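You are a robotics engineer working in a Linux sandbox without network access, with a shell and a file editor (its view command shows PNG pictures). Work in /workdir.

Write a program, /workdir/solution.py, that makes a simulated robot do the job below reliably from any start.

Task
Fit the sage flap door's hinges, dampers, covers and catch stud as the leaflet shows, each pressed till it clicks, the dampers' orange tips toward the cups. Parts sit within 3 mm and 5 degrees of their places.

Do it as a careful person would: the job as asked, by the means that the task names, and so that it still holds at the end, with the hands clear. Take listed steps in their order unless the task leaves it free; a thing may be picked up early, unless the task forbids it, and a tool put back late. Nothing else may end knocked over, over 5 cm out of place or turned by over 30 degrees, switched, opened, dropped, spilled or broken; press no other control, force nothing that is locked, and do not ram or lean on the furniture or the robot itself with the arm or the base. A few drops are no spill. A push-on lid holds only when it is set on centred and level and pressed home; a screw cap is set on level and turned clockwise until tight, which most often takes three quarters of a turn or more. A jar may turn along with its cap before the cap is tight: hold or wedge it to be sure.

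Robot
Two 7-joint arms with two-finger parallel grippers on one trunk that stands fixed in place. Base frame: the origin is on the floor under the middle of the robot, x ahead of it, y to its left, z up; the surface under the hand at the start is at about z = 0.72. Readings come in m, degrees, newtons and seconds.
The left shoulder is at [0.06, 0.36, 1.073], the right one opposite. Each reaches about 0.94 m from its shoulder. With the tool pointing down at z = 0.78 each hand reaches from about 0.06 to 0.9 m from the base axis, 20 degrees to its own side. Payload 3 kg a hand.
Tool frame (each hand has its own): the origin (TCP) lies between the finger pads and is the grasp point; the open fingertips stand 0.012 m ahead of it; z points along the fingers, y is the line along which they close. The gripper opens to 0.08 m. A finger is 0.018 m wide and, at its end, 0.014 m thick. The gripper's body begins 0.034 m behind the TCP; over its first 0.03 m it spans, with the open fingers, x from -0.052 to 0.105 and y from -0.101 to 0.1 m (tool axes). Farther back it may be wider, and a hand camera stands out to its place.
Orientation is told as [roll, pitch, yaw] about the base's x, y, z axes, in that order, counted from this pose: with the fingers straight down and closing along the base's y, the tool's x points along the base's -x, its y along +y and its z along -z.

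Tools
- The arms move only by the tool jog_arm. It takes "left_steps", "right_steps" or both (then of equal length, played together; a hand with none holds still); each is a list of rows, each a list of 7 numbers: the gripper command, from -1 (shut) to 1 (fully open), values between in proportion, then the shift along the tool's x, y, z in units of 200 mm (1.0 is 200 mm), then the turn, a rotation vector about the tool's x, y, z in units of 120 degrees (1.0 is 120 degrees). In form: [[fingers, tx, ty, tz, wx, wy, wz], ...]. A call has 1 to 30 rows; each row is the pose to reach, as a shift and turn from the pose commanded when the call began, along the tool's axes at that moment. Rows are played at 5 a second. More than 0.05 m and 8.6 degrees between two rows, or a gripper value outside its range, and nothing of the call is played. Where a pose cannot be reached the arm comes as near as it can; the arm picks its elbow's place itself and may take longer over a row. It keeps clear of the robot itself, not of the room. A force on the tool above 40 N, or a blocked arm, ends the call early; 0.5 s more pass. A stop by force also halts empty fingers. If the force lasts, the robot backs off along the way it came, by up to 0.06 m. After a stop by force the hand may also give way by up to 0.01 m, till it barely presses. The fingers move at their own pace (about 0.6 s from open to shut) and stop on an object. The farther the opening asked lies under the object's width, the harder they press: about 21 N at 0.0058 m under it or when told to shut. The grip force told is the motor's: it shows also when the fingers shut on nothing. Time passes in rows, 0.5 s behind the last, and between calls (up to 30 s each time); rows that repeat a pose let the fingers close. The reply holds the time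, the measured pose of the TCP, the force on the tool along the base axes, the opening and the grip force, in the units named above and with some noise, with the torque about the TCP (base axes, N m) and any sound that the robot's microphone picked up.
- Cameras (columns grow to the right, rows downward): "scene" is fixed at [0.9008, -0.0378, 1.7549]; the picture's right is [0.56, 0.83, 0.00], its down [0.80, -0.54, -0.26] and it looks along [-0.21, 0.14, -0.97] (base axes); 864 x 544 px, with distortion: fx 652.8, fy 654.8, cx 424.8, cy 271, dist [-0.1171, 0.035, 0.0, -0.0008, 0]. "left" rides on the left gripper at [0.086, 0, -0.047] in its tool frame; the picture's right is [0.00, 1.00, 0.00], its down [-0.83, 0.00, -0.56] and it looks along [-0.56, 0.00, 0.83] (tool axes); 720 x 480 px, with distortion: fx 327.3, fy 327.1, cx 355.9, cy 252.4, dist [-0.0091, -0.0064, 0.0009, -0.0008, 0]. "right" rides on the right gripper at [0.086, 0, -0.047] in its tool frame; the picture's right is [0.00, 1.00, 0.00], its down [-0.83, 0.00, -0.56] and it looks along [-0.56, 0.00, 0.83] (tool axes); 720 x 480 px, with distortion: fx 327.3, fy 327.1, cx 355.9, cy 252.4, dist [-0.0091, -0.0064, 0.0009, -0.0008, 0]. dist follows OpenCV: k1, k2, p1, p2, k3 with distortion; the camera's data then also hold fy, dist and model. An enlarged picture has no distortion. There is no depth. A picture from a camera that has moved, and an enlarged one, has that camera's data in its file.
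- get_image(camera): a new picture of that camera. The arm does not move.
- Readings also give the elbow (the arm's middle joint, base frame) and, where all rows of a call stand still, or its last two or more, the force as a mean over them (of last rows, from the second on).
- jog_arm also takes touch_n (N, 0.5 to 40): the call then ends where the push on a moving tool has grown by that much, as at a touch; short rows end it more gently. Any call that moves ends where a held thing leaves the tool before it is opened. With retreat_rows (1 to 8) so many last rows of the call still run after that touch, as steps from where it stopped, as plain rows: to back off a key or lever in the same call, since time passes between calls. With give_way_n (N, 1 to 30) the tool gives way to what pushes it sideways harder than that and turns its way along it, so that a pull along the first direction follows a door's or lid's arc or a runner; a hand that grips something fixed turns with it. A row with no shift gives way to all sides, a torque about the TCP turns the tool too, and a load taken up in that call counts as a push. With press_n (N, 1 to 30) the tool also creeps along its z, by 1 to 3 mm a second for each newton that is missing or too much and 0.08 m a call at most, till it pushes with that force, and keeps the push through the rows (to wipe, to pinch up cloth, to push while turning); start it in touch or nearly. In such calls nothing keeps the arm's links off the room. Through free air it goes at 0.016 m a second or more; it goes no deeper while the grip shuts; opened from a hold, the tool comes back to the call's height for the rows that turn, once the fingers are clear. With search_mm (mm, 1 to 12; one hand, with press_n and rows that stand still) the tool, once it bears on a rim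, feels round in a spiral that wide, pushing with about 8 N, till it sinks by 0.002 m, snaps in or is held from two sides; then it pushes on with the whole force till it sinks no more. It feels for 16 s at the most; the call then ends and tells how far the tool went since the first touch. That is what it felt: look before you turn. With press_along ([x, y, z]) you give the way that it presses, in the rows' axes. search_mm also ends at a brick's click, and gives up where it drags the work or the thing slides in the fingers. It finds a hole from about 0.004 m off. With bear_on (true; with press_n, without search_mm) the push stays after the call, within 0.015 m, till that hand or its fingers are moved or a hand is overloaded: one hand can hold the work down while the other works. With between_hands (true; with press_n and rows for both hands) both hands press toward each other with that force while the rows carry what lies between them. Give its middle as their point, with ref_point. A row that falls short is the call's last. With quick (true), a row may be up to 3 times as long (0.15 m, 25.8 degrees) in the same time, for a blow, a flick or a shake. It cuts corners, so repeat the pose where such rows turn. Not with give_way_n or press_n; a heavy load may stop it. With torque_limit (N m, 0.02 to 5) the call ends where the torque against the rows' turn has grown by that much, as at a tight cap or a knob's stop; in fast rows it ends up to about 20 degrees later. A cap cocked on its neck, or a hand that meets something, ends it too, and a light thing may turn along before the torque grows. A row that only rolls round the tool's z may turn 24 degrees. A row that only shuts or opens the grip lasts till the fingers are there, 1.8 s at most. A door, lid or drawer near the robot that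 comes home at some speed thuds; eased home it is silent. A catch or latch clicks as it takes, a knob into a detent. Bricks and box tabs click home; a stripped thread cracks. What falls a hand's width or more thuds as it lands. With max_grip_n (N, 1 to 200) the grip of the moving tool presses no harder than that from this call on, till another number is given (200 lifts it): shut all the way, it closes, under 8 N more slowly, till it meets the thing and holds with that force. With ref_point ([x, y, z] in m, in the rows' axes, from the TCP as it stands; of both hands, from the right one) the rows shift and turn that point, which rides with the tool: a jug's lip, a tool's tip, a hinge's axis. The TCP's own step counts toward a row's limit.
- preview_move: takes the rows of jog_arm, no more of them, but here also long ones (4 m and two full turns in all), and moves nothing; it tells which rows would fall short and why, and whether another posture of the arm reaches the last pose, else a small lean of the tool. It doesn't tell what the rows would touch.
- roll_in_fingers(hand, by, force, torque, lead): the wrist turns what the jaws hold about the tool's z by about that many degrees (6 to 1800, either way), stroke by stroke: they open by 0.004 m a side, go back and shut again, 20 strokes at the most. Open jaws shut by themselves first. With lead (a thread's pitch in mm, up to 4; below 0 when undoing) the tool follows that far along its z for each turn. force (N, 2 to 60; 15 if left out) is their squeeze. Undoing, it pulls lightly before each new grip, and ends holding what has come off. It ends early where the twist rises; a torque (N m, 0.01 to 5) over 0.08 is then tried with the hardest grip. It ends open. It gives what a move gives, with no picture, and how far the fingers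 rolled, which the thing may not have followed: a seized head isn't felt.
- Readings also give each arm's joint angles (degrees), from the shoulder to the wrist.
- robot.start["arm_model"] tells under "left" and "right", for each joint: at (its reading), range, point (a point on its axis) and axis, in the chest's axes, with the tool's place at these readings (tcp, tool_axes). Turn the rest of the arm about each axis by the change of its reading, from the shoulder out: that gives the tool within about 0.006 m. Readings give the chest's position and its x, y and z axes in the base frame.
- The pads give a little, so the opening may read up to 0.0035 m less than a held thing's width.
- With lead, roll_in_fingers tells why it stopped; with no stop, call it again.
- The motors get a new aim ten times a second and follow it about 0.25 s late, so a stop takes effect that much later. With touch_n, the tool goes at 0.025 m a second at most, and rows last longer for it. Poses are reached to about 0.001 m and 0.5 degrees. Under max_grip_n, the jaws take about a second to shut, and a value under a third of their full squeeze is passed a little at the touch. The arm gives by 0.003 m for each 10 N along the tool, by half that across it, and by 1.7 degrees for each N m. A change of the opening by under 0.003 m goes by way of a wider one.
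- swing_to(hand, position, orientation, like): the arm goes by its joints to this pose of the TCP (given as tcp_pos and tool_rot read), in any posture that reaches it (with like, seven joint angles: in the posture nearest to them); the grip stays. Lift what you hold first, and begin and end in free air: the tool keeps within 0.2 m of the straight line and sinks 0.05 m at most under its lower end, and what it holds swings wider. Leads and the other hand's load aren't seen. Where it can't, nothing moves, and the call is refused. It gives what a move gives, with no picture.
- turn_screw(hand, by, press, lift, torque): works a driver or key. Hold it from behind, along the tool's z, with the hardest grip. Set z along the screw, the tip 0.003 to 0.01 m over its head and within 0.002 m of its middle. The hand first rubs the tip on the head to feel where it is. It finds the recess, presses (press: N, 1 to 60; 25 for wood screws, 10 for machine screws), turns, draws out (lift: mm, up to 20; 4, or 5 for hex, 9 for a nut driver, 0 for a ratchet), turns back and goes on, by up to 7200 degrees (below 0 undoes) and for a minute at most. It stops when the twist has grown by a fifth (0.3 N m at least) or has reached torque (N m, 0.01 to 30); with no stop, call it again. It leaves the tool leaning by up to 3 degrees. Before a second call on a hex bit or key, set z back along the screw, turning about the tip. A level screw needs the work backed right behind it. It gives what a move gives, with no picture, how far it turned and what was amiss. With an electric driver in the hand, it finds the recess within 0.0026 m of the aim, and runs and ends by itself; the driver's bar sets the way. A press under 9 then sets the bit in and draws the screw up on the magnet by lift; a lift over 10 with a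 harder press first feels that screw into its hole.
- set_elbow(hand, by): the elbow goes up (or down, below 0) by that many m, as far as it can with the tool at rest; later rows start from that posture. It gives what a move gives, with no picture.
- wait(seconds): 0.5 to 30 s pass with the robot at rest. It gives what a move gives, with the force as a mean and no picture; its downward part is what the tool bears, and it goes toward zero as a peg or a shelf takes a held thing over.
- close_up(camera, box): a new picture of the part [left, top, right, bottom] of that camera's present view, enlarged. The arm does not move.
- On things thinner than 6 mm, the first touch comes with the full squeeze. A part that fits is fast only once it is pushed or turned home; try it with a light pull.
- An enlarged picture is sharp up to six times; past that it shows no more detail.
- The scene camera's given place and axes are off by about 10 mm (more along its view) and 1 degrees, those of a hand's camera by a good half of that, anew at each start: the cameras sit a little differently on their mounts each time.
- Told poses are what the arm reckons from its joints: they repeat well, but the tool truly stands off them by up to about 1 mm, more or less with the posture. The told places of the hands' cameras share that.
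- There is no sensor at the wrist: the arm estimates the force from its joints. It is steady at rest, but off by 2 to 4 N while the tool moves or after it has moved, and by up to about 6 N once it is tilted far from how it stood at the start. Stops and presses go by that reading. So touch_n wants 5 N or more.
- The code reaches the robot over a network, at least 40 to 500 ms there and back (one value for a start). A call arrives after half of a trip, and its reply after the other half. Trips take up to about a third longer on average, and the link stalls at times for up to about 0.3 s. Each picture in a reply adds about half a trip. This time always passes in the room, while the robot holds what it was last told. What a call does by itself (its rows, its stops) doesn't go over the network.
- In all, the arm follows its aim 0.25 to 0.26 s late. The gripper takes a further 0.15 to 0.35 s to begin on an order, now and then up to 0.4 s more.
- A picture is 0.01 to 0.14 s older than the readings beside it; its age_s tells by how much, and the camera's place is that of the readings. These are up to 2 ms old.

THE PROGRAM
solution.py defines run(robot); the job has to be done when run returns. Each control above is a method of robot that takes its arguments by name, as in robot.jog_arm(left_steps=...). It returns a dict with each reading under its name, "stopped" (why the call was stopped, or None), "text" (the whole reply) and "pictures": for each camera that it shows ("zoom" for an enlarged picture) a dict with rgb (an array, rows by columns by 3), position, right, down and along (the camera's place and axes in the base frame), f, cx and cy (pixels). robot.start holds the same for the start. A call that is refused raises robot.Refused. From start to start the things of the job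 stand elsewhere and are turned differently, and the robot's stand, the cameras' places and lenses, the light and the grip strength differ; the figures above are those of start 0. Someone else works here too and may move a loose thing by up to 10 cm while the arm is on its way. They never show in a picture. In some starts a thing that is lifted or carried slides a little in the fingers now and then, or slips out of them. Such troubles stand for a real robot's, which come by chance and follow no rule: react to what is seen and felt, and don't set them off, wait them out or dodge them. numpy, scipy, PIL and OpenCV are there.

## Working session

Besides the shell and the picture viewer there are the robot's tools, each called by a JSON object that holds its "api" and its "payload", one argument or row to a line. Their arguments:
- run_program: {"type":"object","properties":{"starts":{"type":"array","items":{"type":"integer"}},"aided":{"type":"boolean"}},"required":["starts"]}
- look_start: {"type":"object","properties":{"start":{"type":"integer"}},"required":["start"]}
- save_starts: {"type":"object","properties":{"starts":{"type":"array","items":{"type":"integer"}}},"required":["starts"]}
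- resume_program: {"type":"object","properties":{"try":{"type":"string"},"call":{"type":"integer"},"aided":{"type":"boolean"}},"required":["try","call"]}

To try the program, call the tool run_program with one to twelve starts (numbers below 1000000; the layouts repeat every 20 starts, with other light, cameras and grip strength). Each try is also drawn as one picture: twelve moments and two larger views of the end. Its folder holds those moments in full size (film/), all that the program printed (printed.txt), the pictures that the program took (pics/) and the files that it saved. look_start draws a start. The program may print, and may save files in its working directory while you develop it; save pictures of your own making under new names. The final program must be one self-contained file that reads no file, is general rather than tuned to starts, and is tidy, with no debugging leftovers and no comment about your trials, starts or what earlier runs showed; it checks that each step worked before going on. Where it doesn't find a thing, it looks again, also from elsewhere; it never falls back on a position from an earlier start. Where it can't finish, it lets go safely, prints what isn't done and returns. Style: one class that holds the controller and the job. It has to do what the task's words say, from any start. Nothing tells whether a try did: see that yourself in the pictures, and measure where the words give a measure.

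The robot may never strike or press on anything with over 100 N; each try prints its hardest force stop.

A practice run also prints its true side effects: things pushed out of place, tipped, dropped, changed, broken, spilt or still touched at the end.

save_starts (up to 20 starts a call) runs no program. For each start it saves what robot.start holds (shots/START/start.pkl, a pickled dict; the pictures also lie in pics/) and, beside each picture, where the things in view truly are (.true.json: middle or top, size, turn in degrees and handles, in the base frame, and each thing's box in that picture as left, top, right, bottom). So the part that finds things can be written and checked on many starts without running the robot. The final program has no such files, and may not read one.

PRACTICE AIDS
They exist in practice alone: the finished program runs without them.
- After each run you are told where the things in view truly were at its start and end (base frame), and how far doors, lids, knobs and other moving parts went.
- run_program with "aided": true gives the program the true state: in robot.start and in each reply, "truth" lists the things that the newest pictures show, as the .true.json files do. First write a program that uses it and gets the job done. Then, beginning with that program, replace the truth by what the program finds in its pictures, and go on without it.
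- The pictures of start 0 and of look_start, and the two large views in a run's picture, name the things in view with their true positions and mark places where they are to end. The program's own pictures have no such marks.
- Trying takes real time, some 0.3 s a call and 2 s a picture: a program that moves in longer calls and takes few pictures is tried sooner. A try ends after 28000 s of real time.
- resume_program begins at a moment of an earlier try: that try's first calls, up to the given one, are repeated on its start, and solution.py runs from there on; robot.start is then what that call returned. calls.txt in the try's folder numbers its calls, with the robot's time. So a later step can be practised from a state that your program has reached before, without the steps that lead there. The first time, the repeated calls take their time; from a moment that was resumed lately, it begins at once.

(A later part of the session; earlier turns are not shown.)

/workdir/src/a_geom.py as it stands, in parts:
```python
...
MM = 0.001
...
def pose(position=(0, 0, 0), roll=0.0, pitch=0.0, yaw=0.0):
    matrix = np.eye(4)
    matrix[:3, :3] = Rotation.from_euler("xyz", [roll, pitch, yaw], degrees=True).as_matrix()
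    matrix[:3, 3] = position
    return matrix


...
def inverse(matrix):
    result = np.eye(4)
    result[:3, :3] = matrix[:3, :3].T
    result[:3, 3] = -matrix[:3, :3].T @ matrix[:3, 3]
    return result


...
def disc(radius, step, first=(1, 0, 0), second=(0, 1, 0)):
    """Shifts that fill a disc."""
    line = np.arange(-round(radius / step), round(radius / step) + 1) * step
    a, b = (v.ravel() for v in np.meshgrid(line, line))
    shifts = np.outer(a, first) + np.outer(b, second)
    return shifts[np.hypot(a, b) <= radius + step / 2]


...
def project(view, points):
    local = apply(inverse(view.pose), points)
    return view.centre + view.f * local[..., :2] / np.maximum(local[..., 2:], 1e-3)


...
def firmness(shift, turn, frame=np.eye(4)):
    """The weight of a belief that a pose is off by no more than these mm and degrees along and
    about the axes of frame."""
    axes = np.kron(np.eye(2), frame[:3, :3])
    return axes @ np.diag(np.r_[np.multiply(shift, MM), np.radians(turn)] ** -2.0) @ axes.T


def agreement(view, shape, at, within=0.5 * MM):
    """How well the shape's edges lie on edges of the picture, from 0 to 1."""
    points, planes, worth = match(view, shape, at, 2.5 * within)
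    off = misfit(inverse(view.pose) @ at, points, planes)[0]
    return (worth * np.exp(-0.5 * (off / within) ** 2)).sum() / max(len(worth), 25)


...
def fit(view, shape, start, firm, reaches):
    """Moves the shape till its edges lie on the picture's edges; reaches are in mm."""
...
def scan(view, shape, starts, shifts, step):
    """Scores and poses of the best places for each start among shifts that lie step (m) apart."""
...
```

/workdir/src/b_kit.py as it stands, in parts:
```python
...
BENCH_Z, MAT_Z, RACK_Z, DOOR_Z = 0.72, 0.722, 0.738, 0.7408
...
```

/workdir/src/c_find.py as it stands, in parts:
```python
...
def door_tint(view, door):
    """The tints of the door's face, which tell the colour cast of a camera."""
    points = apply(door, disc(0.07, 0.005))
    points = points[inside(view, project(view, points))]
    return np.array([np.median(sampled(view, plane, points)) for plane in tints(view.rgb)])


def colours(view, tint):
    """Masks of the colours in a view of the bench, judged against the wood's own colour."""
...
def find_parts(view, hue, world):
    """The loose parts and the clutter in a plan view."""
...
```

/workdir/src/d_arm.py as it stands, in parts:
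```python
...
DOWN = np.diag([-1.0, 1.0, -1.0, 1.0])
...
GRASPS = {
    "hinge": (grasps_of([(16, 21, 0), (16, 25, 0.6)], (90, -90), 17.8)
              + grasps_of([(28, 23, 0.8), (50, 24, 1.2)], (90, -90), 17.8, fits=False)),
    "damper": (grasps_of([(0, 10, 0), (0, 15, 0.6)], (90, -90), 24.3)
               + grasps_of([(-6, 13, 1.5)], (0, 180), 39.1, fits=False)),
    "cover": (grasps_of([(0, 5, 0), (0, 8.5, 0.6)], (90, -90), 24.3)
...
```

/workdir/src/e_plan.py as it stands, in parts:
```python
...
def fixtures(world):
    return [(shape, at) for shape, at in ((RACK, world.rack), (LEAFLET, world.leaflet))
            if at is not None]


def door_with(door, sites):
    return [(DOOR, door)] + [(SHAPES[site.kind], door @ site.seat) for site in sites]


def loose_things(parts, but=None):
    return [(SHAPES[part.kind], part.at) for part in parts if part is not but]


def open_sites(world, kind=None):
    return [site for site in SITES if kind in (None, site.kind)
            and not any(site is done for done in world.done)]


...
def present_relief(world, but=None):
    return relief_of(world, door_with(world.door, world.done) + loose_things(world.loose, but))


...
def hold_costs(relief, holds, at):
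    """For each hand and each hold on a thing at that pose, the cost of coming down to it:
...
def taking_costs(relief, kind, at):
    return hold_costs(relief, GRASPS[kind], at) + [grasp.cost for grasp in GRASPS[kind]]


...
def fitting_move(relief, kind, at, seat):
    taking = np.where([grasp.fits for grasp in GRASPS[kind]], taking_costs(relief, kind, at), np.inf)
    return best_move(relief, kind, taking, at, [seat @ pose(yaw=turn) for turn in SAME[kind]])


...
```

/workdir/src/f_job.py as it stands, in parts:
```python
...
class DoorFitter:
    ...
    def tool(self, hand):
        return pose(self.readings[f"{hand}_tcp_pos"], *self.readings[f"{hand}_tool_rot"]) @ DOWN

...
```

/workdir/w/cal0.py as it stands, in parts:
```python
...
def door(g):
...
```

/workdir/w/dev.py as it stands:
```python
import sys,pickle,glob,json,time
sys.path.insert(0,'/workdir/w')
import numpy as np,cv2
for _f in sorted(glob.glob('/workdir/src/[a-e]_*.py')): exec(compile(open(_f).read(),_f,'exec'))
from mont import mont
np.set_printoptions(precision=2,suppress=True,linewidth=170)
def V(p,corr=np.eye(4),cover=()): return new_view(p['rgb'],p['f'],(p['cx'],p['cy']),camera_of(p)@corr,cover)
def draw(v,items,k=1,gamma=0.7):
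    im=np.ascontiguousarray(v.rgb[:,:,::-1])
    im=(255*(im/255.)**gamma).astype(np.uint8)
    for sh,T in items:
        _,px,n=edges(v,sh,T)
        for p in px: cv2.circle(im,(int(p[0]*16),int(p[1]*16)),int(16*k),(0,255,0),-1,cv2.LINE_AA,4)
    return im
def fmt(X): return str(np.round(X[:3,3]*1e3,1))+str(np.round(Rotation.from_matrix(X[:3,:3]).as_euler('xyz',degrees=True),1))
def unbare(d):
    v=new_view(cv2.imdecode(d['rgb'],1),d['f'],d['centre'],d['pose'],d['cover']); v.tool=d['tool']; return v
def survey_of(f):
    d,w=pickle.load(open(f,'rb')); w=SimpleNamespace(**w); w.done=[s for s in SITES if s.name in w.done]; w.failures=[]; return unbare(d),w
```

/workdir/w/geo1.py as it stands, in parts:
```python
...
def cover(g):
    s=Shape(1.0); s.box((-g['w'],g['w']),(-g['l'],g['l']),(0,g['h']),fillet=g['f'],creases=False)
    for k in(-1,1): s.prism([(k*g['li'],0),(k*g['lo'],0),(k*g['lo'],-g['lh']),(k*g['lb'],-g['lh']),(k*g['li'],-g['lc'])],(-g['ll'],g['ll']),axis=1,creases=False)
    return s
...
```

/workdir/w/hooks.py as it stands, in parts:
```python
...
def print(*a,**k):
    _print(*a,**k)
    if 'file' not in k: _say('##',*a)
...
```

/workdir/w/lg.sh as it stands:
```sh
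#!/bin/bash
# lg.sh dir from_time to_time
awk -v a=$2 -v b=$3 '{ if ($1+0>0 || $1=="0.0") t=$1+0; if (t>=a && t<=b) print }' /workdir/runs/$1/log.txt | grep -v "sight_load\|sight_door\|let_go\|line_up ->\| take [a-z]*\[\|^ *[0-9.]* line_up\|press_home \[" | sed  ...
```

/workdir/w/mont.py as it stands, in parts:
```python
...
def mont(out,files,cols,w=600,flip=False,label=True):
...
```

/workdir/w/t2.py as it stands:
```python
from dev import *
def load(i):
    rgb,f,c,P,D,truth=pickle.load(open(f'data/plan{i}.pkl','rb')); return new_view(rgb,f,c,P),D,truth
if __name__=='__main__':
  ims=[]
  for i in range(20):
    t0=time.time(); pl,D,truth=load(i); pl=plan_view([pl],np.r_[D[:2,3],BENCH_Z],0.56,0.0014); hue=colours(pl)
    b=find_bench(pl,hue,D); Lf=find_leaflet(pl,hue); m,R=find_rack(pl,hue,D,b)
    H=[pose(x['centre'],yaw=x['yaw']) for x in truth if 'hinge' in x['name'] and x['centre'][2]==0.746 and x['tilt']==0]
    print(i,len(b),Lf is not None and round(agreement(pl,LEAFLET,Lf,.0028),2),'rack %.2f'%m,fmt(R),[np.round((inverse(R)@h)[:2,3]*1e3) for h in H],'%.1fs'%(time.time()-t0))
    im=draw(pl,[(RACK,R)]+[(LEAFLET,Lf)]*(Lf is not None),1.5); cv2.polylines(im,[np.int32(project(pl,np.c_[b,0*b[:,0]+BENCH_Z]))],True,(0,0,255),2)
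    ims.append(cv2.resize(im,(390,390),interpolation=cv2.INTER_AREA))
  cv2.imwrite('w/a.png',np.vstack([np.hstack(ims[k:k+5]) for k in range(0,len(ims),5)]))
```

```bash
cd /workdir; export OMP_NUM_THREADS=1 OPENBLAS_NUM_THREADS=1; cat > w/t11.py <<'E'
from t2 import *
ims=[]
for f in ['013_start32/o044_cover','013_start32/o046_cover','013_start32/o048_cover','013_start32/o050_cover','013_start23/o020_hinge','013_start23/o022_hinge','013_start23/o028_hinge','013_start23/o030_hinge','013_start23/o032_hinge','013_start23/o034_hinge']:
    d,shape,starts,at=pickle.load(open(f'runs/{f}.pkl','rb')); v=unbare(d); v.cover=v.cover[:1]; held=inverse(v.tool)@at; t0=time.time()
    firm=firmness((3, 0.7, 3), (1.5, 5, 1.5), v.tool)
    st=[v.tool @ pose(pitch=s) @ held for s in (0,-6,6,-12,12,-18,18)]
    r=sorted(scan(v,shape,st,disc(0.009, 1.5 * MM, *v.tool[:3, [0, 2]].T),1.5*MM),key=lambda e:-e[0])
    o=[]
    for s in st[:1]+[a for _,a in r[:8]]:
        X=fit(v,shape,s,firm,(3,2,1.4,1,.7)); h=inverse(v.tool)@X
        ang=lambda X:Rotation.from_matrix((inverse(v.tool)@X)[:3,:3]).as_euler('xyz',degrees=True)[0]%360
        o.append((agreement(v,shape,X,.0005),ang(s),ang(X),h[0,3]*1e3,h[2,3]*1e3,X))
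    print(f[-10:],' | '.join('%.2f %.0f>%.1f %.1f %.1f'%e[:5] for e in sorted(o,key=lambda e:-e[0])[:6]),'%.1fs'%(time.time()-t0))
    ims.append(draw(v,[(shape,max(o,key=lambda e:e[0])[5])]))
mont('w/a.png',[ims[k] for k in (1,3,4,6,8,9)],3,640,True)
E
python3 w/t11.py
```

```text
o044_cover 0.72 190>190.6 2.5 9.4 | 0.72 190>190.6 2.4 9.5 | 0.71 190>190.5 2.1 9.7 | 0.71 196>190.6 2.1 9.6 | 0.67 184>182.3 1.6 7.6 | 0.65 178>180.5 2.9 7.4 0.4s
o046_cover 0.66 175>173.8 3.5 5.6 | 0.65 181>180.7 2.8 7.9 | 0.65 187>187.8 1.8 9.1 | 0.64 181>180.9 3.2 7.7 | 0.63 169>170.2 4.3 6.1 | 0.63 175>176.2 2.5 7.0 0.4s
o048_cover 0.68 185>190.7 2.4 9.5 | 0.68 191>190.8 2.4 9.5 | 0.68 191>190.8 2.4 9.5 | 0.63 185>189.7 -0.3 11.2 | 0.63 191>189.8 -0.2 11.2 | 0.55 197>196.5 -3.7 11.3 0.4s
o050_cover 0.66 176>176.2 3.5 5.5 | 0.66 176>176.2 3.5 5.5 | 0.65 176>176.8 4.5 4.8 | 0.63 170>174.4 3.7 4.8 | 0.62 182>179.1 4.4 5.6 | 0.59 170>173.0 1.8 5.9 0.4s
o020_hinge 0.56 182>179.5 -13.4 20.4 | 0.53 182>180.6 -13.9 21.1 | 0.42 176>176.6 -15.1 20.7 | 0.42 170>169.7 -15.2 8.4 | 0.40 170>170.8 -19.9 12.0 | 0.37 176>175.8 -11.6 18.5 0.5s
o022_hinge 0.57 180>179.8 -13.5 20.6 | 0.57 180>180.1 -13.5 20.8 | 0.43 186>184.2 -11.9 25.3 | 0.41 174>174.8 -17.6 21.2 | 0.37 168>169.3 -11.2 12.0 | 0.36 174>177.1 -21.0 21.8 0.5s
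o028_hinge 0.59 158>160.5 28.4 9.7 | 0.59 158>160.5 28.4 9.7 | 0.56 164>161.7 28.4 9.6 | 0.54 158>158.1 28.2 10.3 | 0.54 152>157.9 28.5 10.0 | 0.50 170>164.9 28.2 9.8 0.6s
o030_hinge 0.57 160>160.5 28.3 9.8 | 0.57 166>161.9 28.3 9.6 | 0.56 160>161.5 28.5 9.5 | 0.56 160>161.3 28.4 9.6 | 0.56 166>162.0 28.1 9.9 | 0.55 154>158.5 28.6 9.8 0.6s
o032_hinge 0.58 157>160.2 28.5 9.7 | 0.53 163>162.7 28.3 9.5 | 0.53 163>162.7 28.4 9.4 | 0.49 145>139.3 25.6 3.6 | 0.44 169>168.2 28.8 8.4 | 0.42 163>164.5 29.6 6.9 0.6s
o034_hinge 0.58 160>160.4 28.4 9.8 | 0.58 160>160.4 28.5 9.7 | 0.57 160>160.3 28.6 9.5 | 0.55 166>162.2 28.1 9.9 | 0.48 154>155.1 28.9 9.7 | 0.47 154>154.9 29.2 9.2 0.5s
```

View /workdir/w/a.png

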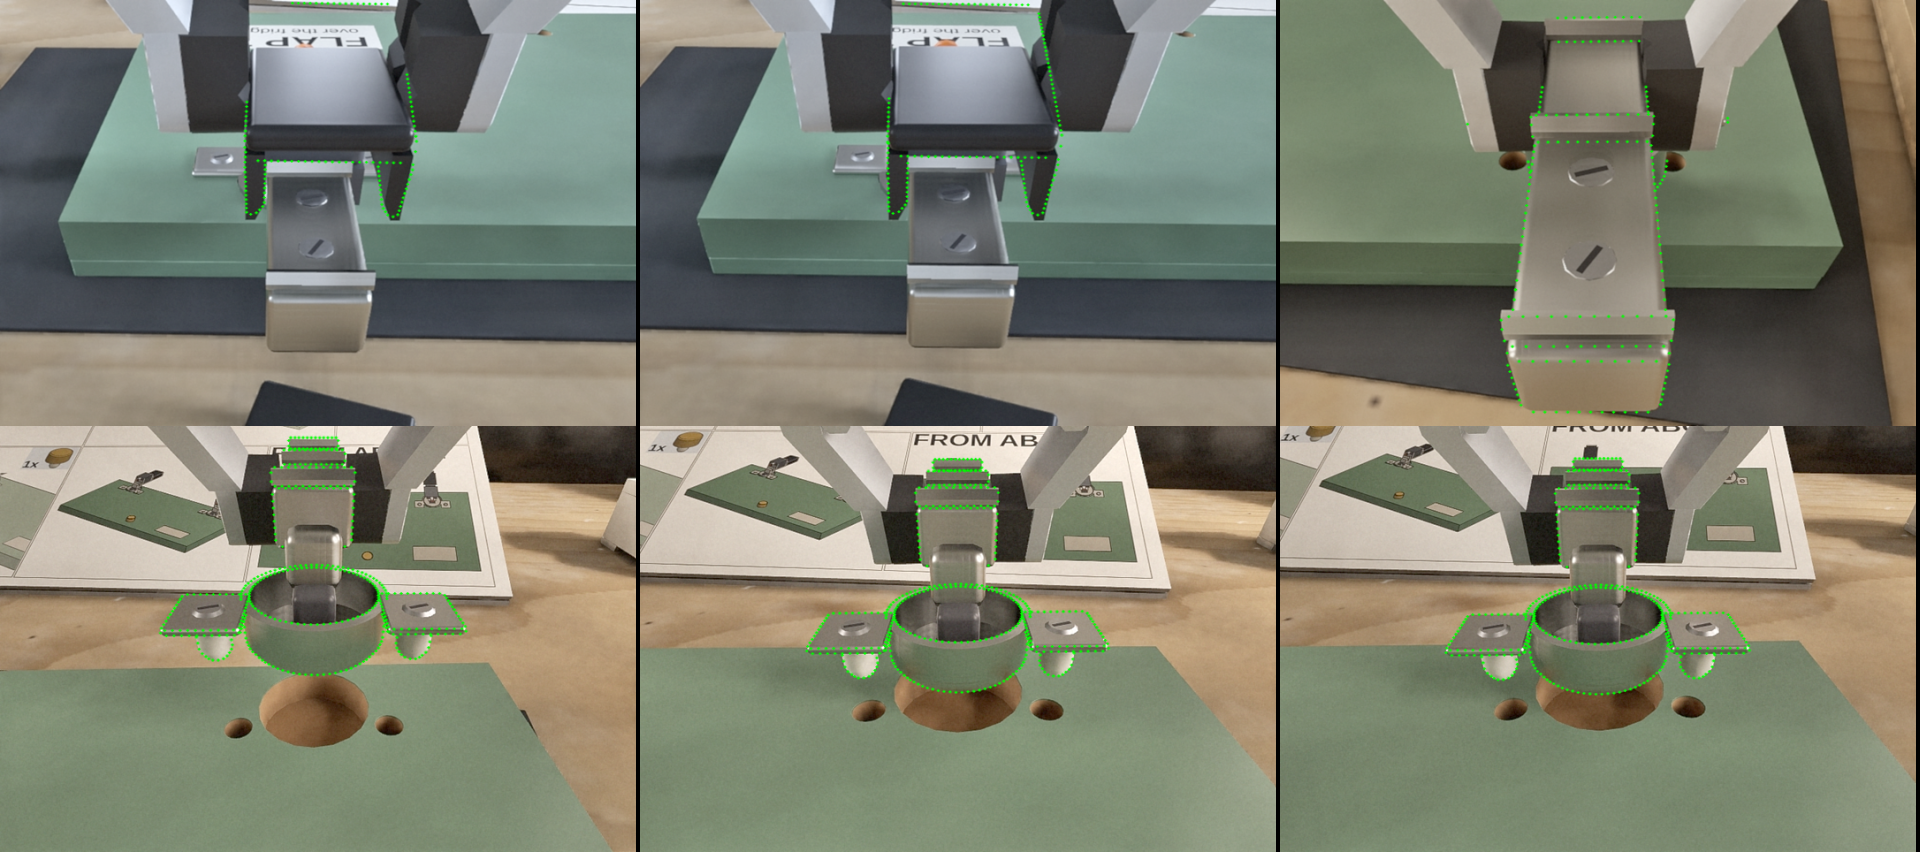

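```bash
cd /workdir; export OMP_NUM_THREADS=1 OPENBLAS_NUM_THREADS=1; cat > w/t12.py <<'E'
from t2 import *
f=sys.argv[1]; pl,w=survey_of(f)
hue=colours(pl,door_tint(pl,w.door)); w.loose,w.clutter=find_parts(pl,hue,w)
for p in w.loose:
    c=taking_costs(present_relief(w,p),p.kind,p.at); print(p.kind,fmt(p.at),c.min(1))
    if p.kind==sys.argv[2]:
        for g,a in zip(GRASPS[p.kind],c.T):
            if a.min()<np.inf: print('    ',fmt(g.tool@DOWN),g.opening,a)
        print([ (s.name,fitting_move(present_relief(w,p),p.kind,p.at,w.door@s.seat).cost) for s in open_sites(w,p.kind)], [hold_costs(present_relief(w,p),GRASPS[p.kind],w.door@s.seat).min(1) for s in open_sites(w,p.kind)])
im=draw(pl,door_with(w.door,w.done)+fixtures(w)+loose_things(w.loose),1.5); cv2.polylines(im,[np.int32(project(pl,np.c_[r,0*r[:,0]+BENCH_Z])) for r in [w.bench]+w.clutter],True,(0,0,255),2)
cv2.imwrite('w/b.png',cv2.resize(im[200:1400,:1300],None,fx=.7,fy=.7,interpolation=cv2.INTER_AREA))
E
python3 w/t12.py $(ls runs/013_start28/*survey.pkl | tail -1) damper; w/lg.sh 013_start28 280 420 | grep -v "^ *[a-z]*\[" | tail -12
```

```text
cover [498.2  71.4 731.6][ -1.   -3.5 173.6] [0.23 0.27]
cover [391.6 118.4 731.6][   0.9   -1.8 -127.6] [0.17 0.36]
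damper [292.1 173.7 729.6][  -0.6   -0.  -171.1] [2.02  inf]
     [ 0.  0. 10.][ 0.  0. 90.] 0.0303 [2.02  inf]
     [ 0.  0. 15.][ 0.  0. 90.] 0.0303 [2.62  inf]
     [ 0.   0.  17.9][ 0. 20. 90.] 0.0303 [3.21  inf]
     [ 0.  -6.  14.4][  0. -10.   0.] 0.0511 [3.08  inf]
     [ 0.  -6.  14.4][  0. -10.   0.] 0.0451 [3.78  inf]
     [ 0.  -6.  15.9][  0. -20.   0.] 0.0511 [3.35  inf]
     [ 0.  -6.  15.9][  0. -20.   0.] 0.0451 [4.05  inf]
     [ 0.  -6.  14.4][  0.  10. 180.] 0.0511 [3.08  inf]
     [ 0.  -6.  14.4][  0.  10. 180.] 0.0451 [3.78  inf]
     [ 0.  -6.  15.9][  0.  20. 180.] 0.0511 [3.35  inf]
     [ 0.  -6.  15.9][  0.  20. 180.] 0.0451 [4.05  inf]
[('damper 2', np.float64(3.936276206869576))] [array([0.35,  inf])]
stud [576.2 423.4 730. ][ 0.1 -0.  -0.1] [0.22  inf]
 387.2 fit o054_damper 0.68 [292.0 175.8 728.5 | -0.8 -0.3 -170.9]
 387.2 ## Setback: there is no way to move the damper.
 387.2 recover
 390.9 survey
 397.7 fit o055_site 0.60 [647.1 140.6 740.5 | 0.0 0.0 -48.0]
 397.7 parts o056_survey 6s door [647.1 140.5 740.8 | 0.0 0.0 -48.0] clutter 7 
 397.7 fit_part damper[292.1 173.7 729.6 | -0.6 0.1 -171.1] damper 2
 414.1 sight_part left damper[292.1 173.7 729.6 | -0.6 0.1 -171.1]
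 414.1 fit o057_damper 0.69 [292.0 175.6 728.4 | -0.5 -0.2 -170.9]
 414.1 ## Setback: there is no way to move the damper.
 414.1 recover
 417.6 survey
```

View /workdir/w/b.png

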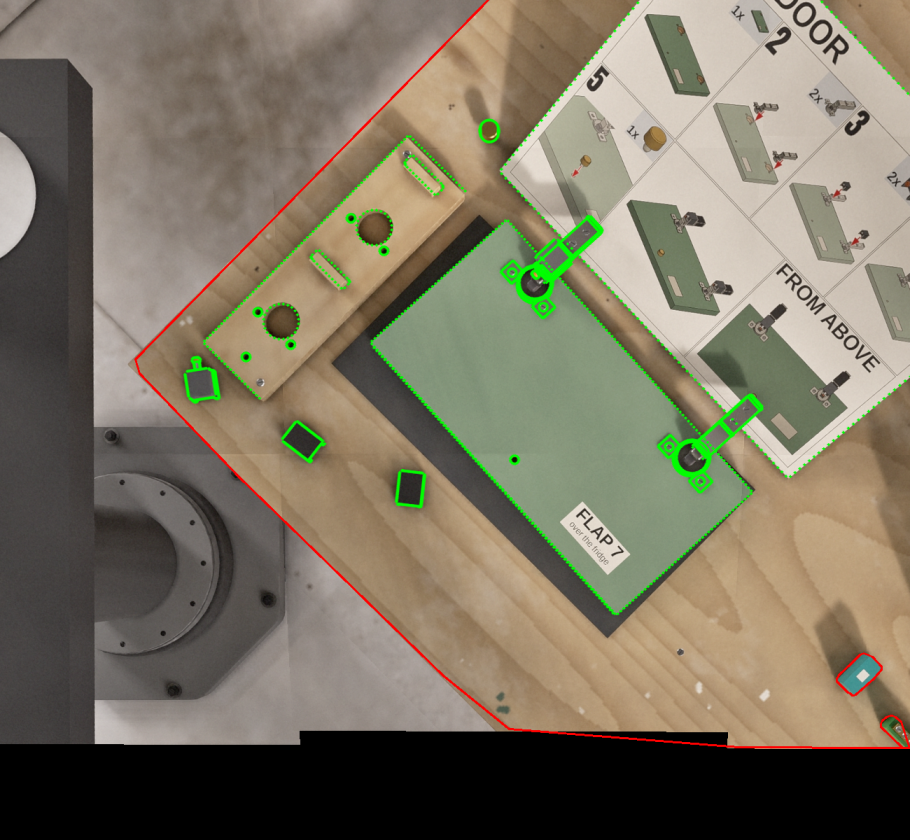

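```bash
cd /workdir; wc -l src/*.py w/hooks.py; cat build.sh; cat src/a_geom.py
```

```text
  503 src/a_geom.py
  119 src/b_kit.py
  257 src/c_find.py
  115 src/d_arm.py
  235 src/e_plan.py
  402 src/f_job.py
   68 w/hooks.py
 1699 total
#!/bin/bash
cd /workdir; if [ "$1" = final ]; then cat src/[a-f]_*.py > solution.py; else cat src/[a-f]_*.py w/hooks.py $2 > solution.py; fi; python3 -m py_compile solution.py
"""Fits the hinges, dampers, covers and catch stud of the flap door.

Things are found by laying the edges of their shapes on the pictures: roughly with the scene
camera, then closely with the camera of the hand that works on them.
"""
import contextlib
import functools
import itertools
from types import SimpleNamespace

import cv2
import numpy as np
from scipy.spatial import KDTree
from scipy.spatial.transform import Rotation

MM = 0.001
UP = np.array([0.0, 0.0, 1.0])


# ---------------------------------------------------------------- poses (4 x 4 matrices)

def pose(position=(0, 0, 0), roll=0.0, pitch=0.0, yaw=0.0):
    matrix = np.eye(4)
    matrix[:3, :3] = Rotation.from_euler("xyz", [roll, pitch, yaw], degrees=True).as_matrix()
    matrix[:3, 3] = position
    return matrix


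def twist(vector):
    """The pose given by a shift (m) and a rotation vector (rad)."""
    matrix = np.eye(4)
    matrix[:3, :3] = cv2.Rodrigues(np.asarray(vector[3:], float))[0]
    matrix[:3, 3] = vector[:3]
    return matrix


def untwist(matrix):
    return np.r_[matrix[:3, 3], Rotation.from_matrix(matrix[:3, :3]).as_rotvec()]


def inverse(matrix):
    result = np.eye(4)
    result[:3, :3] = matrix[:3, :3].T
    result[:3, 3] = -matrix[:3, :3].T @ matrix[:3, 3]
    return result


def apply(matrix, points):
    return np.asarray(points, float) @ matrix[:3, :3].T + matrix[:3, 3]


def shifted(matrix, by):
    result = matrix.copy()
    result[:3, 3] += by
    return result


def turned(matrix, degrees):
    """Turned about the upright line through its origin."""
    result = matrix.copy()
    result[:3, :3] = pose(yaw=degrees)[:3, :3] @ matrix[:3, :3]
    return result


def between(a, b, share):
    return a @ twist(share * untwist(inverse(a) @ b))


def yaw_of(matrix):
    return np.degrees(np.arctan2(matrix[1, 0] - matrix[0, 1], matrix[0, 0] + matrix[1, 1]))


def tilt_of(matrix):
    return np.degrees(np.arccos(np.clip(matrix[2, 2], -1, 1)))


def gap(a, b):
    """Distance (m) and angle (degrees) between two poses."""
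    change = inverse(a) @ b
    return (np.linalg.norm(change[:3, 3]),
            np.degrees(np.arccos(np.clip((np.trace(change) - 2) / 2, -1, 1))))


def near(a, b, distance, degrees):
    return bool(np.all(np.less(gap(a, b), (distance, degrees))))


def unit(vectors):
    vectors = np.asarray(vectors, float)
    return vectors / np.maximum(np.linalg.norm(vectors, axis=-1, keepdims=True), 1e-12)


def disc(radius, step, first=(1, 0, 0), second=(0, 1, 0)):
    """Shifts that fill a disc."""
    line = np.arange(-round(radius / step), round(radius / step) + 1) * step
    a, b = (v.ravel() for v in np.meshgrid(line, line))
    shifts = np.outer(a, first) + np.outer(b, second)
    return shifts[np.hypot(a, b) <= radius + step / 2]


# ---------------------------------------------------------------- shapes

def new_shape(spacing=1.5):
    """Convex pieces, given in mm, with sample points along the edges that a camera can see."""
    return SimpleNamespace(
        spacing=spacing,
        samples=np.zeros((0, 15)),  # point, tangent, two face normals, fillet, crease, piece
        solids=[],                  # normals and offsets of the faces of each piece
        corners=[])                 # vertices of each piece


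def add_edge(shape, start, end, first, second, fillet=0.0, crease=True, piece=None):
    count = max(1, round(np.linalg.norm(end - start) / shape.spacing))
    points = start + np.outer((np.arange(count) + 0.5) / count, end - start)
    rest = np.r_[unit(end - start), unit(first), unit(second), fillet * MM, crease,
                 len(shape.solids) if piece is None else piece]
    shape.samples = np.vstack([shape.samples, np.c_[points * MM, np.tile(rest, (count, 1))]])


def add_solid(shape, corners, normals):
    shape.corners.append(corners * MM)
    shape.solids.append((normals, (corners @ normals.T).max(0) * MM))


def add_prism(shape, section, span, axis=2, fillet=0.0, creases=True, edges=True):
    """A convex section, in the two other axes, drawn out along an axis."""
    along = np.eye(3)[axis]
    ring = np.insert(np.array(section, float), axis, 0, axis=1)
    faces = unit(np.cross(np.roll(ring, -1, 0) - ring, along))
    faces *= np.sign(faces[0] @ (ring[0] - ring.mean(0)))
    before = np.roll(faces, 1, 0)
    core = ring - fillet * (faces + before) / (1 + (faces * before).sum(1, keepdims=True))
    low, high = core + along * (min(span) + fillet), core + along * (max(span) - fillet)
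    for k in range(len(ring) if edges else 0):
        add_edge(shape, low[k], high[k], before[k], faces[k], fillet, creases)
        add_edge(shape, low[k - 1], low[k], before[k], -along, fillet, creases)
        add_edge(shape, high[k - 1], high[k], before[k], along, fillet, creases)
    add_solid(shape, np.vstack([ring + along * end for end in span]),
              np.vstack([faces, along, -along]))


def add_box(shape, x, y, z, **options):
    add_prism(shape, [(x[0], y[0]), (x[1], y[0]), (x[1], y[1]), (x[0], y[1])], z, **options)


def add_lathe(shape, origin, profile, axis=2, sides=24):
    """A turned piece; profile holds (height, radius) pairs from the bottom to the top."""
    w, u, v = np.roll(np.eye(3), -axis, axis=0)

    def radial(k):
        return u * np.cos(2 * np.pi * k / sides) + v * np.sin(2 * np.pi * k / sides)

    def point(level, k):
        return np.asarray(origin) + w * profile[level][0] + radial(k) * profile[level][1]

    def normal(band, k):
        if band < 0 or band == len(profile) - 1:
            return -w if band < 0 else w
        rise, widening = np.subtract(profile[band + 1], profile[band])
        return unit(radial(k) * rise - w * widening)

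    places = list(itertools.product(range(len(profile)), range(sides)))
    for level, k in places:
        add_edge(shape, point(level, k), point(level, k + 1),
                 normal(level - 1, k + 0.5), normal(level, k + 0.5), crease=False)
        if level + 1 < len(profile):
            add_edge(shape, point(level, k), point(level + 1, k),
                     normal(level, k - 0.5), normal(level, k + 0.5), crease=False)
    add_solid(shape, np.array([point(*place) for place in places]),
              np.array([w, -w] + [radial(k * sides / 12) for k in range(12)]))


def add_hole(shape, centre, radius, sides=24):
    """The rim of a hole in a level face."""
    angles = 2 * np.pi * np.arange(sides + 1) / sides
    rim = np.c_[np.cos(angles), np.sin(angles), 0 * angles] * radius
    for a, b in zip(rim, rim[1:]):
        add_edge(shape, centre + a, centre + b, UP, -a - b, piece=-1)


def merged(things):
    """One shape made of these (shape, pose) pairs."""
    whole = new_shape()
    for shape, at in things:
        samples = shape.samples.copy()
        samples[:, :12] = (samples[:, :12].reshape(-1, 4, 3) @ at[:3, :3].T).reshape(-1, 12)
        samples[:, :3] += at[:3, 3]
        samples[samples[:, 14] >= 0, 14] += len(whole.solids)
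        whole.samples = np.vstack([whole.samples, samples])
        for piece, (normals, _) in zip(shape.corners, shape.solids):
            add_solid(whole, apply(at, piece) / MM, normals @ at[:3, :3].T)
    return whole


def corners(shape, at):
    return apply(at, np.vstack(shape.corners))


def hides(shape, points, eye, owners=-1):
    """Which points lie behind one of the pieces, seen from eye; all in the shape's frame."""
    rays = unit(eye - points)
    hidden = np.zeros(len(points), bool)
    for piece, (normals, offsets) in enumerate(shape.solids):
        room = offsets - 0.15 * MM - points @ normals.T
        rate = rays @ normals.T
        rate[np.abs(rate) < 1e-9] = 1e-9
        enter = np.where(rate < 0, room / rate, 0).max(1)
        leave = np.where(rate > 0, room / rate, np.inf).min(1)
        hidden |= (np.maximum(enter, 0) < leave) & (owners != piece)
    return hidden


def outline(shape, eye):
    """Points and tangents of the edge samples that show toward eye, in the shape's frame."""
    point, tangent, first, second = np.split(shape.samples[:, :12], 4, axis=1)
    fillet, crease, piece = shape.samples[:, 12:].T
    ray = unit(eye - point)
    a, b = (first * ray).sum(1), (second * ray).sum(1)
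    rim = a * b <= 0
    bulge = np.where(rim[:, None], first * np.abs(b)[:, None] + second * np.abs(a)[:, None],
                     first + second)
    point = point + unit(bulge) * fillet[:, None]
    shown = np.flatnonzero(rim | ((a > 0) & (crease > 0)))
    shown = shown[~hides(shape, point[shown], eye, piece[shown])]
    return point[shown], tangent[shown]


def resting(shape, roll, pitch, height):
    """The shape's pose where it lies, turned like this, on a level plane at that height."""
    at = pose(roll=roll, pitch=pitch)
    points = corners(shape, at)
    return shifted(at, np.r_[-(points.min(0) + points.max(0))[:2] / 2, height - points[:, 2].min()])


# ---------------------------------------------------------------- pictures

def new_view(rgb, f, centre, camera, cover=()):
    """An undistorted picture; cover holds (shape, pose) of what may stand in the way."""
    return SimpleNamespace(rgb=rgb, f=f, centre=np.array(centre, float), pose=camera,
                           size=np.array(rgb.shape[1::-1]), cover=list(cover), slopes={}, maps={})


def camera_of(picture):
    axes = np.array([picture["right"], picture["down"], picture["along"]]).T
    camera = pose(picture["position"])
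    camera[:3, :3] = Rotation.from_matrix(axes).as_matrix()
    return camera


def project(view, points):
    local = apply(inverse(view.pose), points)
    return view.centre + view.f * local[..., :2] / np.maximum(local[..., 2:], 1e-3)


def scale(view, point):
    """Pixels to the metre at that point."""
    return view.f / max(apply(inverse(view.pose), point)[2], 1e-3)


def inside(view, pixels, margin=3):
    return ((pixels > margin) & (pixels < view.size - 1 - margin)).all(-1)


def ground(view, pixels, height):
    """Where the rays through these pixels meet a level plane."""
    flat = (np.asarray(pixels, float) - view.centre) / view.f
    rays = np.concatenate([flat, np.ones_like(flat[..., :1])], -1) @ view.pose[:3, :3].T
    return view.pose[:3, 3] + rays * (height - view.pose[2, 3]) / rays[..., 2:]


def crop(view, points, margin):
    """The part of a view that shows these points, with a margin (m) round them."""
    pixels, rim = project(view, points), margin * scale(view, points.mean(0))
    low = np.clip(pixels.min(0) - rim, 0, view.size - 8).astype(int)
    high = np.clip(pixels.max(0) + rim, low + 8, view.size).astype(int)
    return new_view(view.rgb[low[1]:high[1], low[0]:high[0]], view.f, view.centre - low,
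                    view.pose, view.cover)


def plan_view(views, middle, radius, grain):
    """Views taken from one point, joined and turned to look straight down; grain is the size of
    a pixel on the bench. What none of them shows is black."""
    eye, size = views[0].pose[:3, 3], round(2 * radius / grain)
    plan = new_view(np.zeros((size, size, 3), np.uint8), (eye[2] - middle[2]) / grain,
                    size / 2 - (middle - eye)[:2] * [1, -1] / grain, pose(eye, roll=180),
                    views[0].cover)

    def rays(view):
        lens = np.array([[view.f, 0, view.centre[0]], [0, view.f, view.centre[1]], [0, 0, 1]])
        return view.pose[:3, :3] @ np.linalg.inv(lens)

    for view in views:
        cv2.warpPerspective(np.maximum(view.rgb, 1), np.linalg.solve(rays(view), rays(plan)),
                            (size, size), plan.rgb, cv2.INTER_LINEAR | cv2.WARP_INVERSE_MAP,
                            cv2.BORDER_TRANSPARENT)
    return plan


def piece_hull(view, piece, at):
    return cv2.convexHull(np.int32(np.round(project(view, apply(at, piece)))))


def silhouette(view, things, margin=0.0):
    """The pixels that show these (shape, pose) pairs or lie within margin (m) of them."""
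    mask = np.zeros(view.rgb.shape[:2], np.uint8)
    for shape, at in things:
        rim = round(2 * margin * scale(view, at[:3, 3]))
        for piece in shape.corners:
            hull = piece_hull(view, piece, at)
            cv2.fillConvexPoly(mask, hull, 1)
            if rim:
                cv2.polylines(mask, [hull], True, 1, rim)
    return mask > 0


def slopes_of(view, blur):
    """Slopes of brightness and of two colour differences, and the light level around."""
    blur = max(1.0, 2 ** (round(2 * np.log2(blur)) / 2))
    if blur not in view.slopes:
        red, green, blue = cv2.split(view.rgb.astype(np.float32))
        grey = (red + green + blue) / 3
        planes = cv2.merge([grey, 1.3 * (red - blue), 2.0 * (green - (red + blue) / 2)])
        planes = cv2.GaussianBlur(planes, (0, 0), blur) * (2.5 * blur / 8)
        level = cv2.blur(grey, (2 * round(2 * blur) + 3,) * 2) + 14
        view.slopes[blur] = cv2.Sobel(planes, -1, 1, 0), cv2.Sobel(planes, -1, 0, 1), level
    return view.slopes[blur]


def crispness(gx, gy, nx, ny):
    """The slope across a normal, less that along it."""
    across, along = (np.sqrt(np.einsum("...k,...k->...", g, g))
                     for g in (gx * nx + gy * ny, gy * nx - gx * ny))
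    return np.maximum(across - along, 0)


def edge_maps(view, blur):
    """For each of twelve normals, a thinned map of how much each place looks like such an edge."""
    thin = max(1, int(blur))
    if thin not in view.maps:
        gx, gy, level = (plane[::thin, ::thin] for plane in slopes_of(view, blur))
        values = [crispness(gx, gy, np.float32(np.cos(angle)), np.float32(np.sin(angle)))
                  for angle in np.arange(12) * np.pi / 12]
        view.maps[thin] = np.array([np.pad(v / (v + 0.25 * level), (0, 1)) for v in values])
    return view.maps[thin], thin


def edges(view, shape, at):
    """The shape's visible edge samples: points (own frame), pixels and normals."""
    eye = view.pose[:3, 3]
    points, tangents = outline(shape, apply(inverse(at), eye))
    world = apply(at, points)
    pixels = project(view, world)
    run = project(view, apply(at, points + 1e-4 * tangents)) - pixels
    keep = inside(view, pixels) & (np.linalg.norm(run, axis=1) > 0.3e-4 * scale(view, at[:3, 3]))
    for other, where in view.cover:
        back = inverse(where)
        keep &= ~hides(other, apply(back, world), apply(back, eye))
    return points[keep], pixels[keep], unit(run[keep, ::-1] * [-1, 1])


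def match(view, shape, at, reach):
    """Pairs each visible edge sample with the likeliest picture edge within reach (m). Gives the
    samples, the planes through the camera and those edges, and how clear the edges are."""
    points, pixels, normals = edges(view, shape, at)
    if not len(points):
        return points, np.zeros((0, 3)), np.zeros(0)
    span = max(reach * scale(view, apply(at, points.mean(0))), 2.5)
    tries = np.linspace(-span, span, 25)
    where = np.float32(pixels[:, None] + tries[:, None] * normals[:, None])
    gx, gy, level = (cv2.remap(plane, where, None, cv2.INTER_LINEAR)
                     for plane in slopes_of(view, span / 6))
    value = crispness(gx, gy, *np.float32(normals.T[..., None, None]))
    value = value / np.maximum(level.mean(1, keepdims=True), 14)
    before, here, after = value[:, :-2], value[:, 1:-1], value[:, 2:]
    worth = (here > before) * (here >= after) * here / (here + 0.15)
    best = (worth * np.exp(-1.5 * (tries[1:-1] / span) ** 2)).argmax(1)
    before, here, after, worth = (v[np.arange(len(best)), best]
                                  for v in (before, here, after, worth))
    fine = np.clip(0.5 * (after - before) / np.maximum(2 * here - before - after, 1e-6), -1, 1)
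    found = pixels + (tries[best + 1] + fine * (tries[1] - tries[0]))[:, None] * normals
    return points, np.c_[normals, -(normals * (found - view.centre)).sum(1) / view.f], worth


def misfit(relative, points, planes):
    """How far (m) the samples lie off their planes, and the slopes of that by the shape's pose."""
    own = planes @ relative[:3, :3]
    return (planes * apply(relative, points)).sum(1), np.c_[own, np.cross(points, own)]


def weights(off, worth, reach):
    return worth ** 2 / (1 + (off / (0.35 * reach)) ** 2) / reach ** 2


def firmness(shift, turn, frame=np.eye(4)):
    """The weight of a belief that a pose is off by no more than these mm and degrees along and
    about the axes of frame."""
    axes = np.kron(np.eye(2), frame[:3, :3])
    return axes @ np.diag(np.r_[np.multiply(shift, MM), np.radians(turn)] ** -2.0) @ axes.T


def agreement(view, shape, at, within=0.5 * MM):
    """How well the shape's edges lie on edges of the picture, from 0 to 1."""
    points, planes, worth = match(view, shape, at, 2.5 * within)
    off = misfit(inverse(view.pose) @ at, points, planes)[0]
    return (worth * np.exp(-0.5 * (off / within) ** 2)).sum() / max(len(worth), 25)


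def closedness(view, shape, at):
    """1 where the picture has edges on all sides of the shape, 0 where one side has none."""
    points, planes, worth = match(view, shape, at, 1.75 * MM)
    pixels, normals = project(view, apply(at, points)), planes[:, :2]
    outward = np.sign((normals * (pixels - pixels.sum(0) / max(len(pixels), 1))).sum(1))
    angles = np.arange(8) * np.pi / 4
    flanks = (normals @ [np.cos(angles), np.sin(angles)]).T * outward > 0.85
    return min([1] + [worth[flank].mean() / 0.3 for flank in flanks if flank.sum() > 7])


def fit(view, shape, start, firm, reaches):
    """Moves the shape till its edges lie on the picture's edges; reaches are in mm."""
    at, axes = start, np.kron(np.eye(2), start[:3, :3])
    firm = axes.T @ firm @ axes
    for reach in np.repeat(reaches, 2) * MM:
        points, planes, worth = match(view, shape, at, reach)
        for _ in range(3):
            off, slopes = misfit(inverse(view.pose) @ at, points, planes)
            weight = weights(off, worth, reach)
            at = at @ twist(-np.linalg.solve(
                firm + slopes.T @ (slopes * weight[:, None]),
                firm @ untwist(inverse(start) @ at) + slopes.T @ (weight * off)))
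    return at


def calibrated(views, seen, door, shape):
    """Makes views from a hand camera agree, given the shape's pose as each one shows it. Gives the
    correction of the camera's place and the shape's true pose."""
    told, start, correction = [view.pose for view in views], door, np.eye(4)
    firm = np.zeros((12, 12))
    firm[:6, :6], firm[6:, 6:] = firmness((50, 50, 0.3), (0.3, 0.3, 5)), firmness([10] * 3, [1] * 3)
    for reach in np.array([3, 2, 2, 1.4, 1.4, 1]) * MM:
        matches = [match(view, shape, at, reach) for view, at in zip(views, seen)]
        for step in range(6):
            normal = firm.copy()
            pull = firm @ np.r_[untwist(inverse(start) @ door), untwist(correction)]
            for camera, (points, planes, worth) in zip(told, matches):
                relative = inverse(camera @ correction) @ door
                off, slopes = misfit(relative, points, planes)
                slopes = np.c_[slopes, -planes, np.cross(planes, apply(relative, points))]
                weight = weights(off * (step > 1), worth, reach)
                normal += slopes.T @ (slopes * weight[:, None])
                pull += slopes.T @ (weight * off)
            change = -np.linalg.solve(normal, pull)
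            door, correction = door @ twist(change[:6]), correction @ twist(change[6:])
        seen = [door] * len(views)
        for view, camera in zip(views, told):
            view.pose = camera @ correction
    return correction, door


def scan(view, shape, starts, shifts, step):
    """Scores and poses of the best places for each start among shifts that lie step (m) apart."""
    ranked = []
    for at in starts:
        _, pixels, normals = edges(view, shape, at)
        if len(pixels) < 15:
            continue
        some = np.linspace(0, len(pixels) - 1, min(len(pixels), 150)).astype(int)
        maps, thin = edge_maps(view, 0.55 * step * scale(view, at[:3, 3]))
        moved = project(view, at[:3, 3] + shifts) - project(view, at[:3, 3])
        column, row = (np.clip(np.int32(np.rint(np.float32(pixels[some, k, None] / thin)
                                                + np.float32(moved[:, k] / thin))),
                               -1, maps.shape[2 - k] - 1) for k in (0, 1))
        normal = np.rint(np.arctan2(*normals[some].T[::-1]) * 12 / np.pi).astype(int) % 12
        score = maps[normal[:, None], row, column].mean(0)
        for _ in range(2):
            best = score.argmax()
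            ranked.append((score[best], shifted(at, shifts[best])))
            score[np.linalg.norm(shifts - shifts[best], axis=1) < 2.5 * step] = 0
    return ranked


def leading(ranked, count, step):
    """The best poses of a scan that aren't much the same."""
    chosen = []
    for _, at in sorted(ranked, key=lambda entry: -entry[0]):
        if not any(near(at, other, 2 * step, 16) for other in chosen):
            chosen.append(at)
            if len(chosen) == count:
                break
    return chosen


def best_fit(view, shape, starts, firm, reaches=(3, 2, 1.4, 1, 0.7)):
    """The best of the fits from several starts: its agreement and its pose."""
    fits = [fit(view, shape, start, firm, reaches) for start in starts]
    return max(((agreement(view, shape, at, 0.7 * reaches[-1] * MM), at) for at in fits),
               key=lambda entry: entry[0], default=(0.0, None))


def locate(view, shape, starts, shifts, firm):
    """The agreement and the pose of a shape that lies within these shifts of one of the starts,
    most likely at the first."""
    ranked = sorted(scan(view, shape, starts, shifts, 1.5 * MM), key=lambda entry: -entry[0])
    return best_fit(view, shape, starts[:1] + [at for _, at in ranked[:8]], firm)
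```

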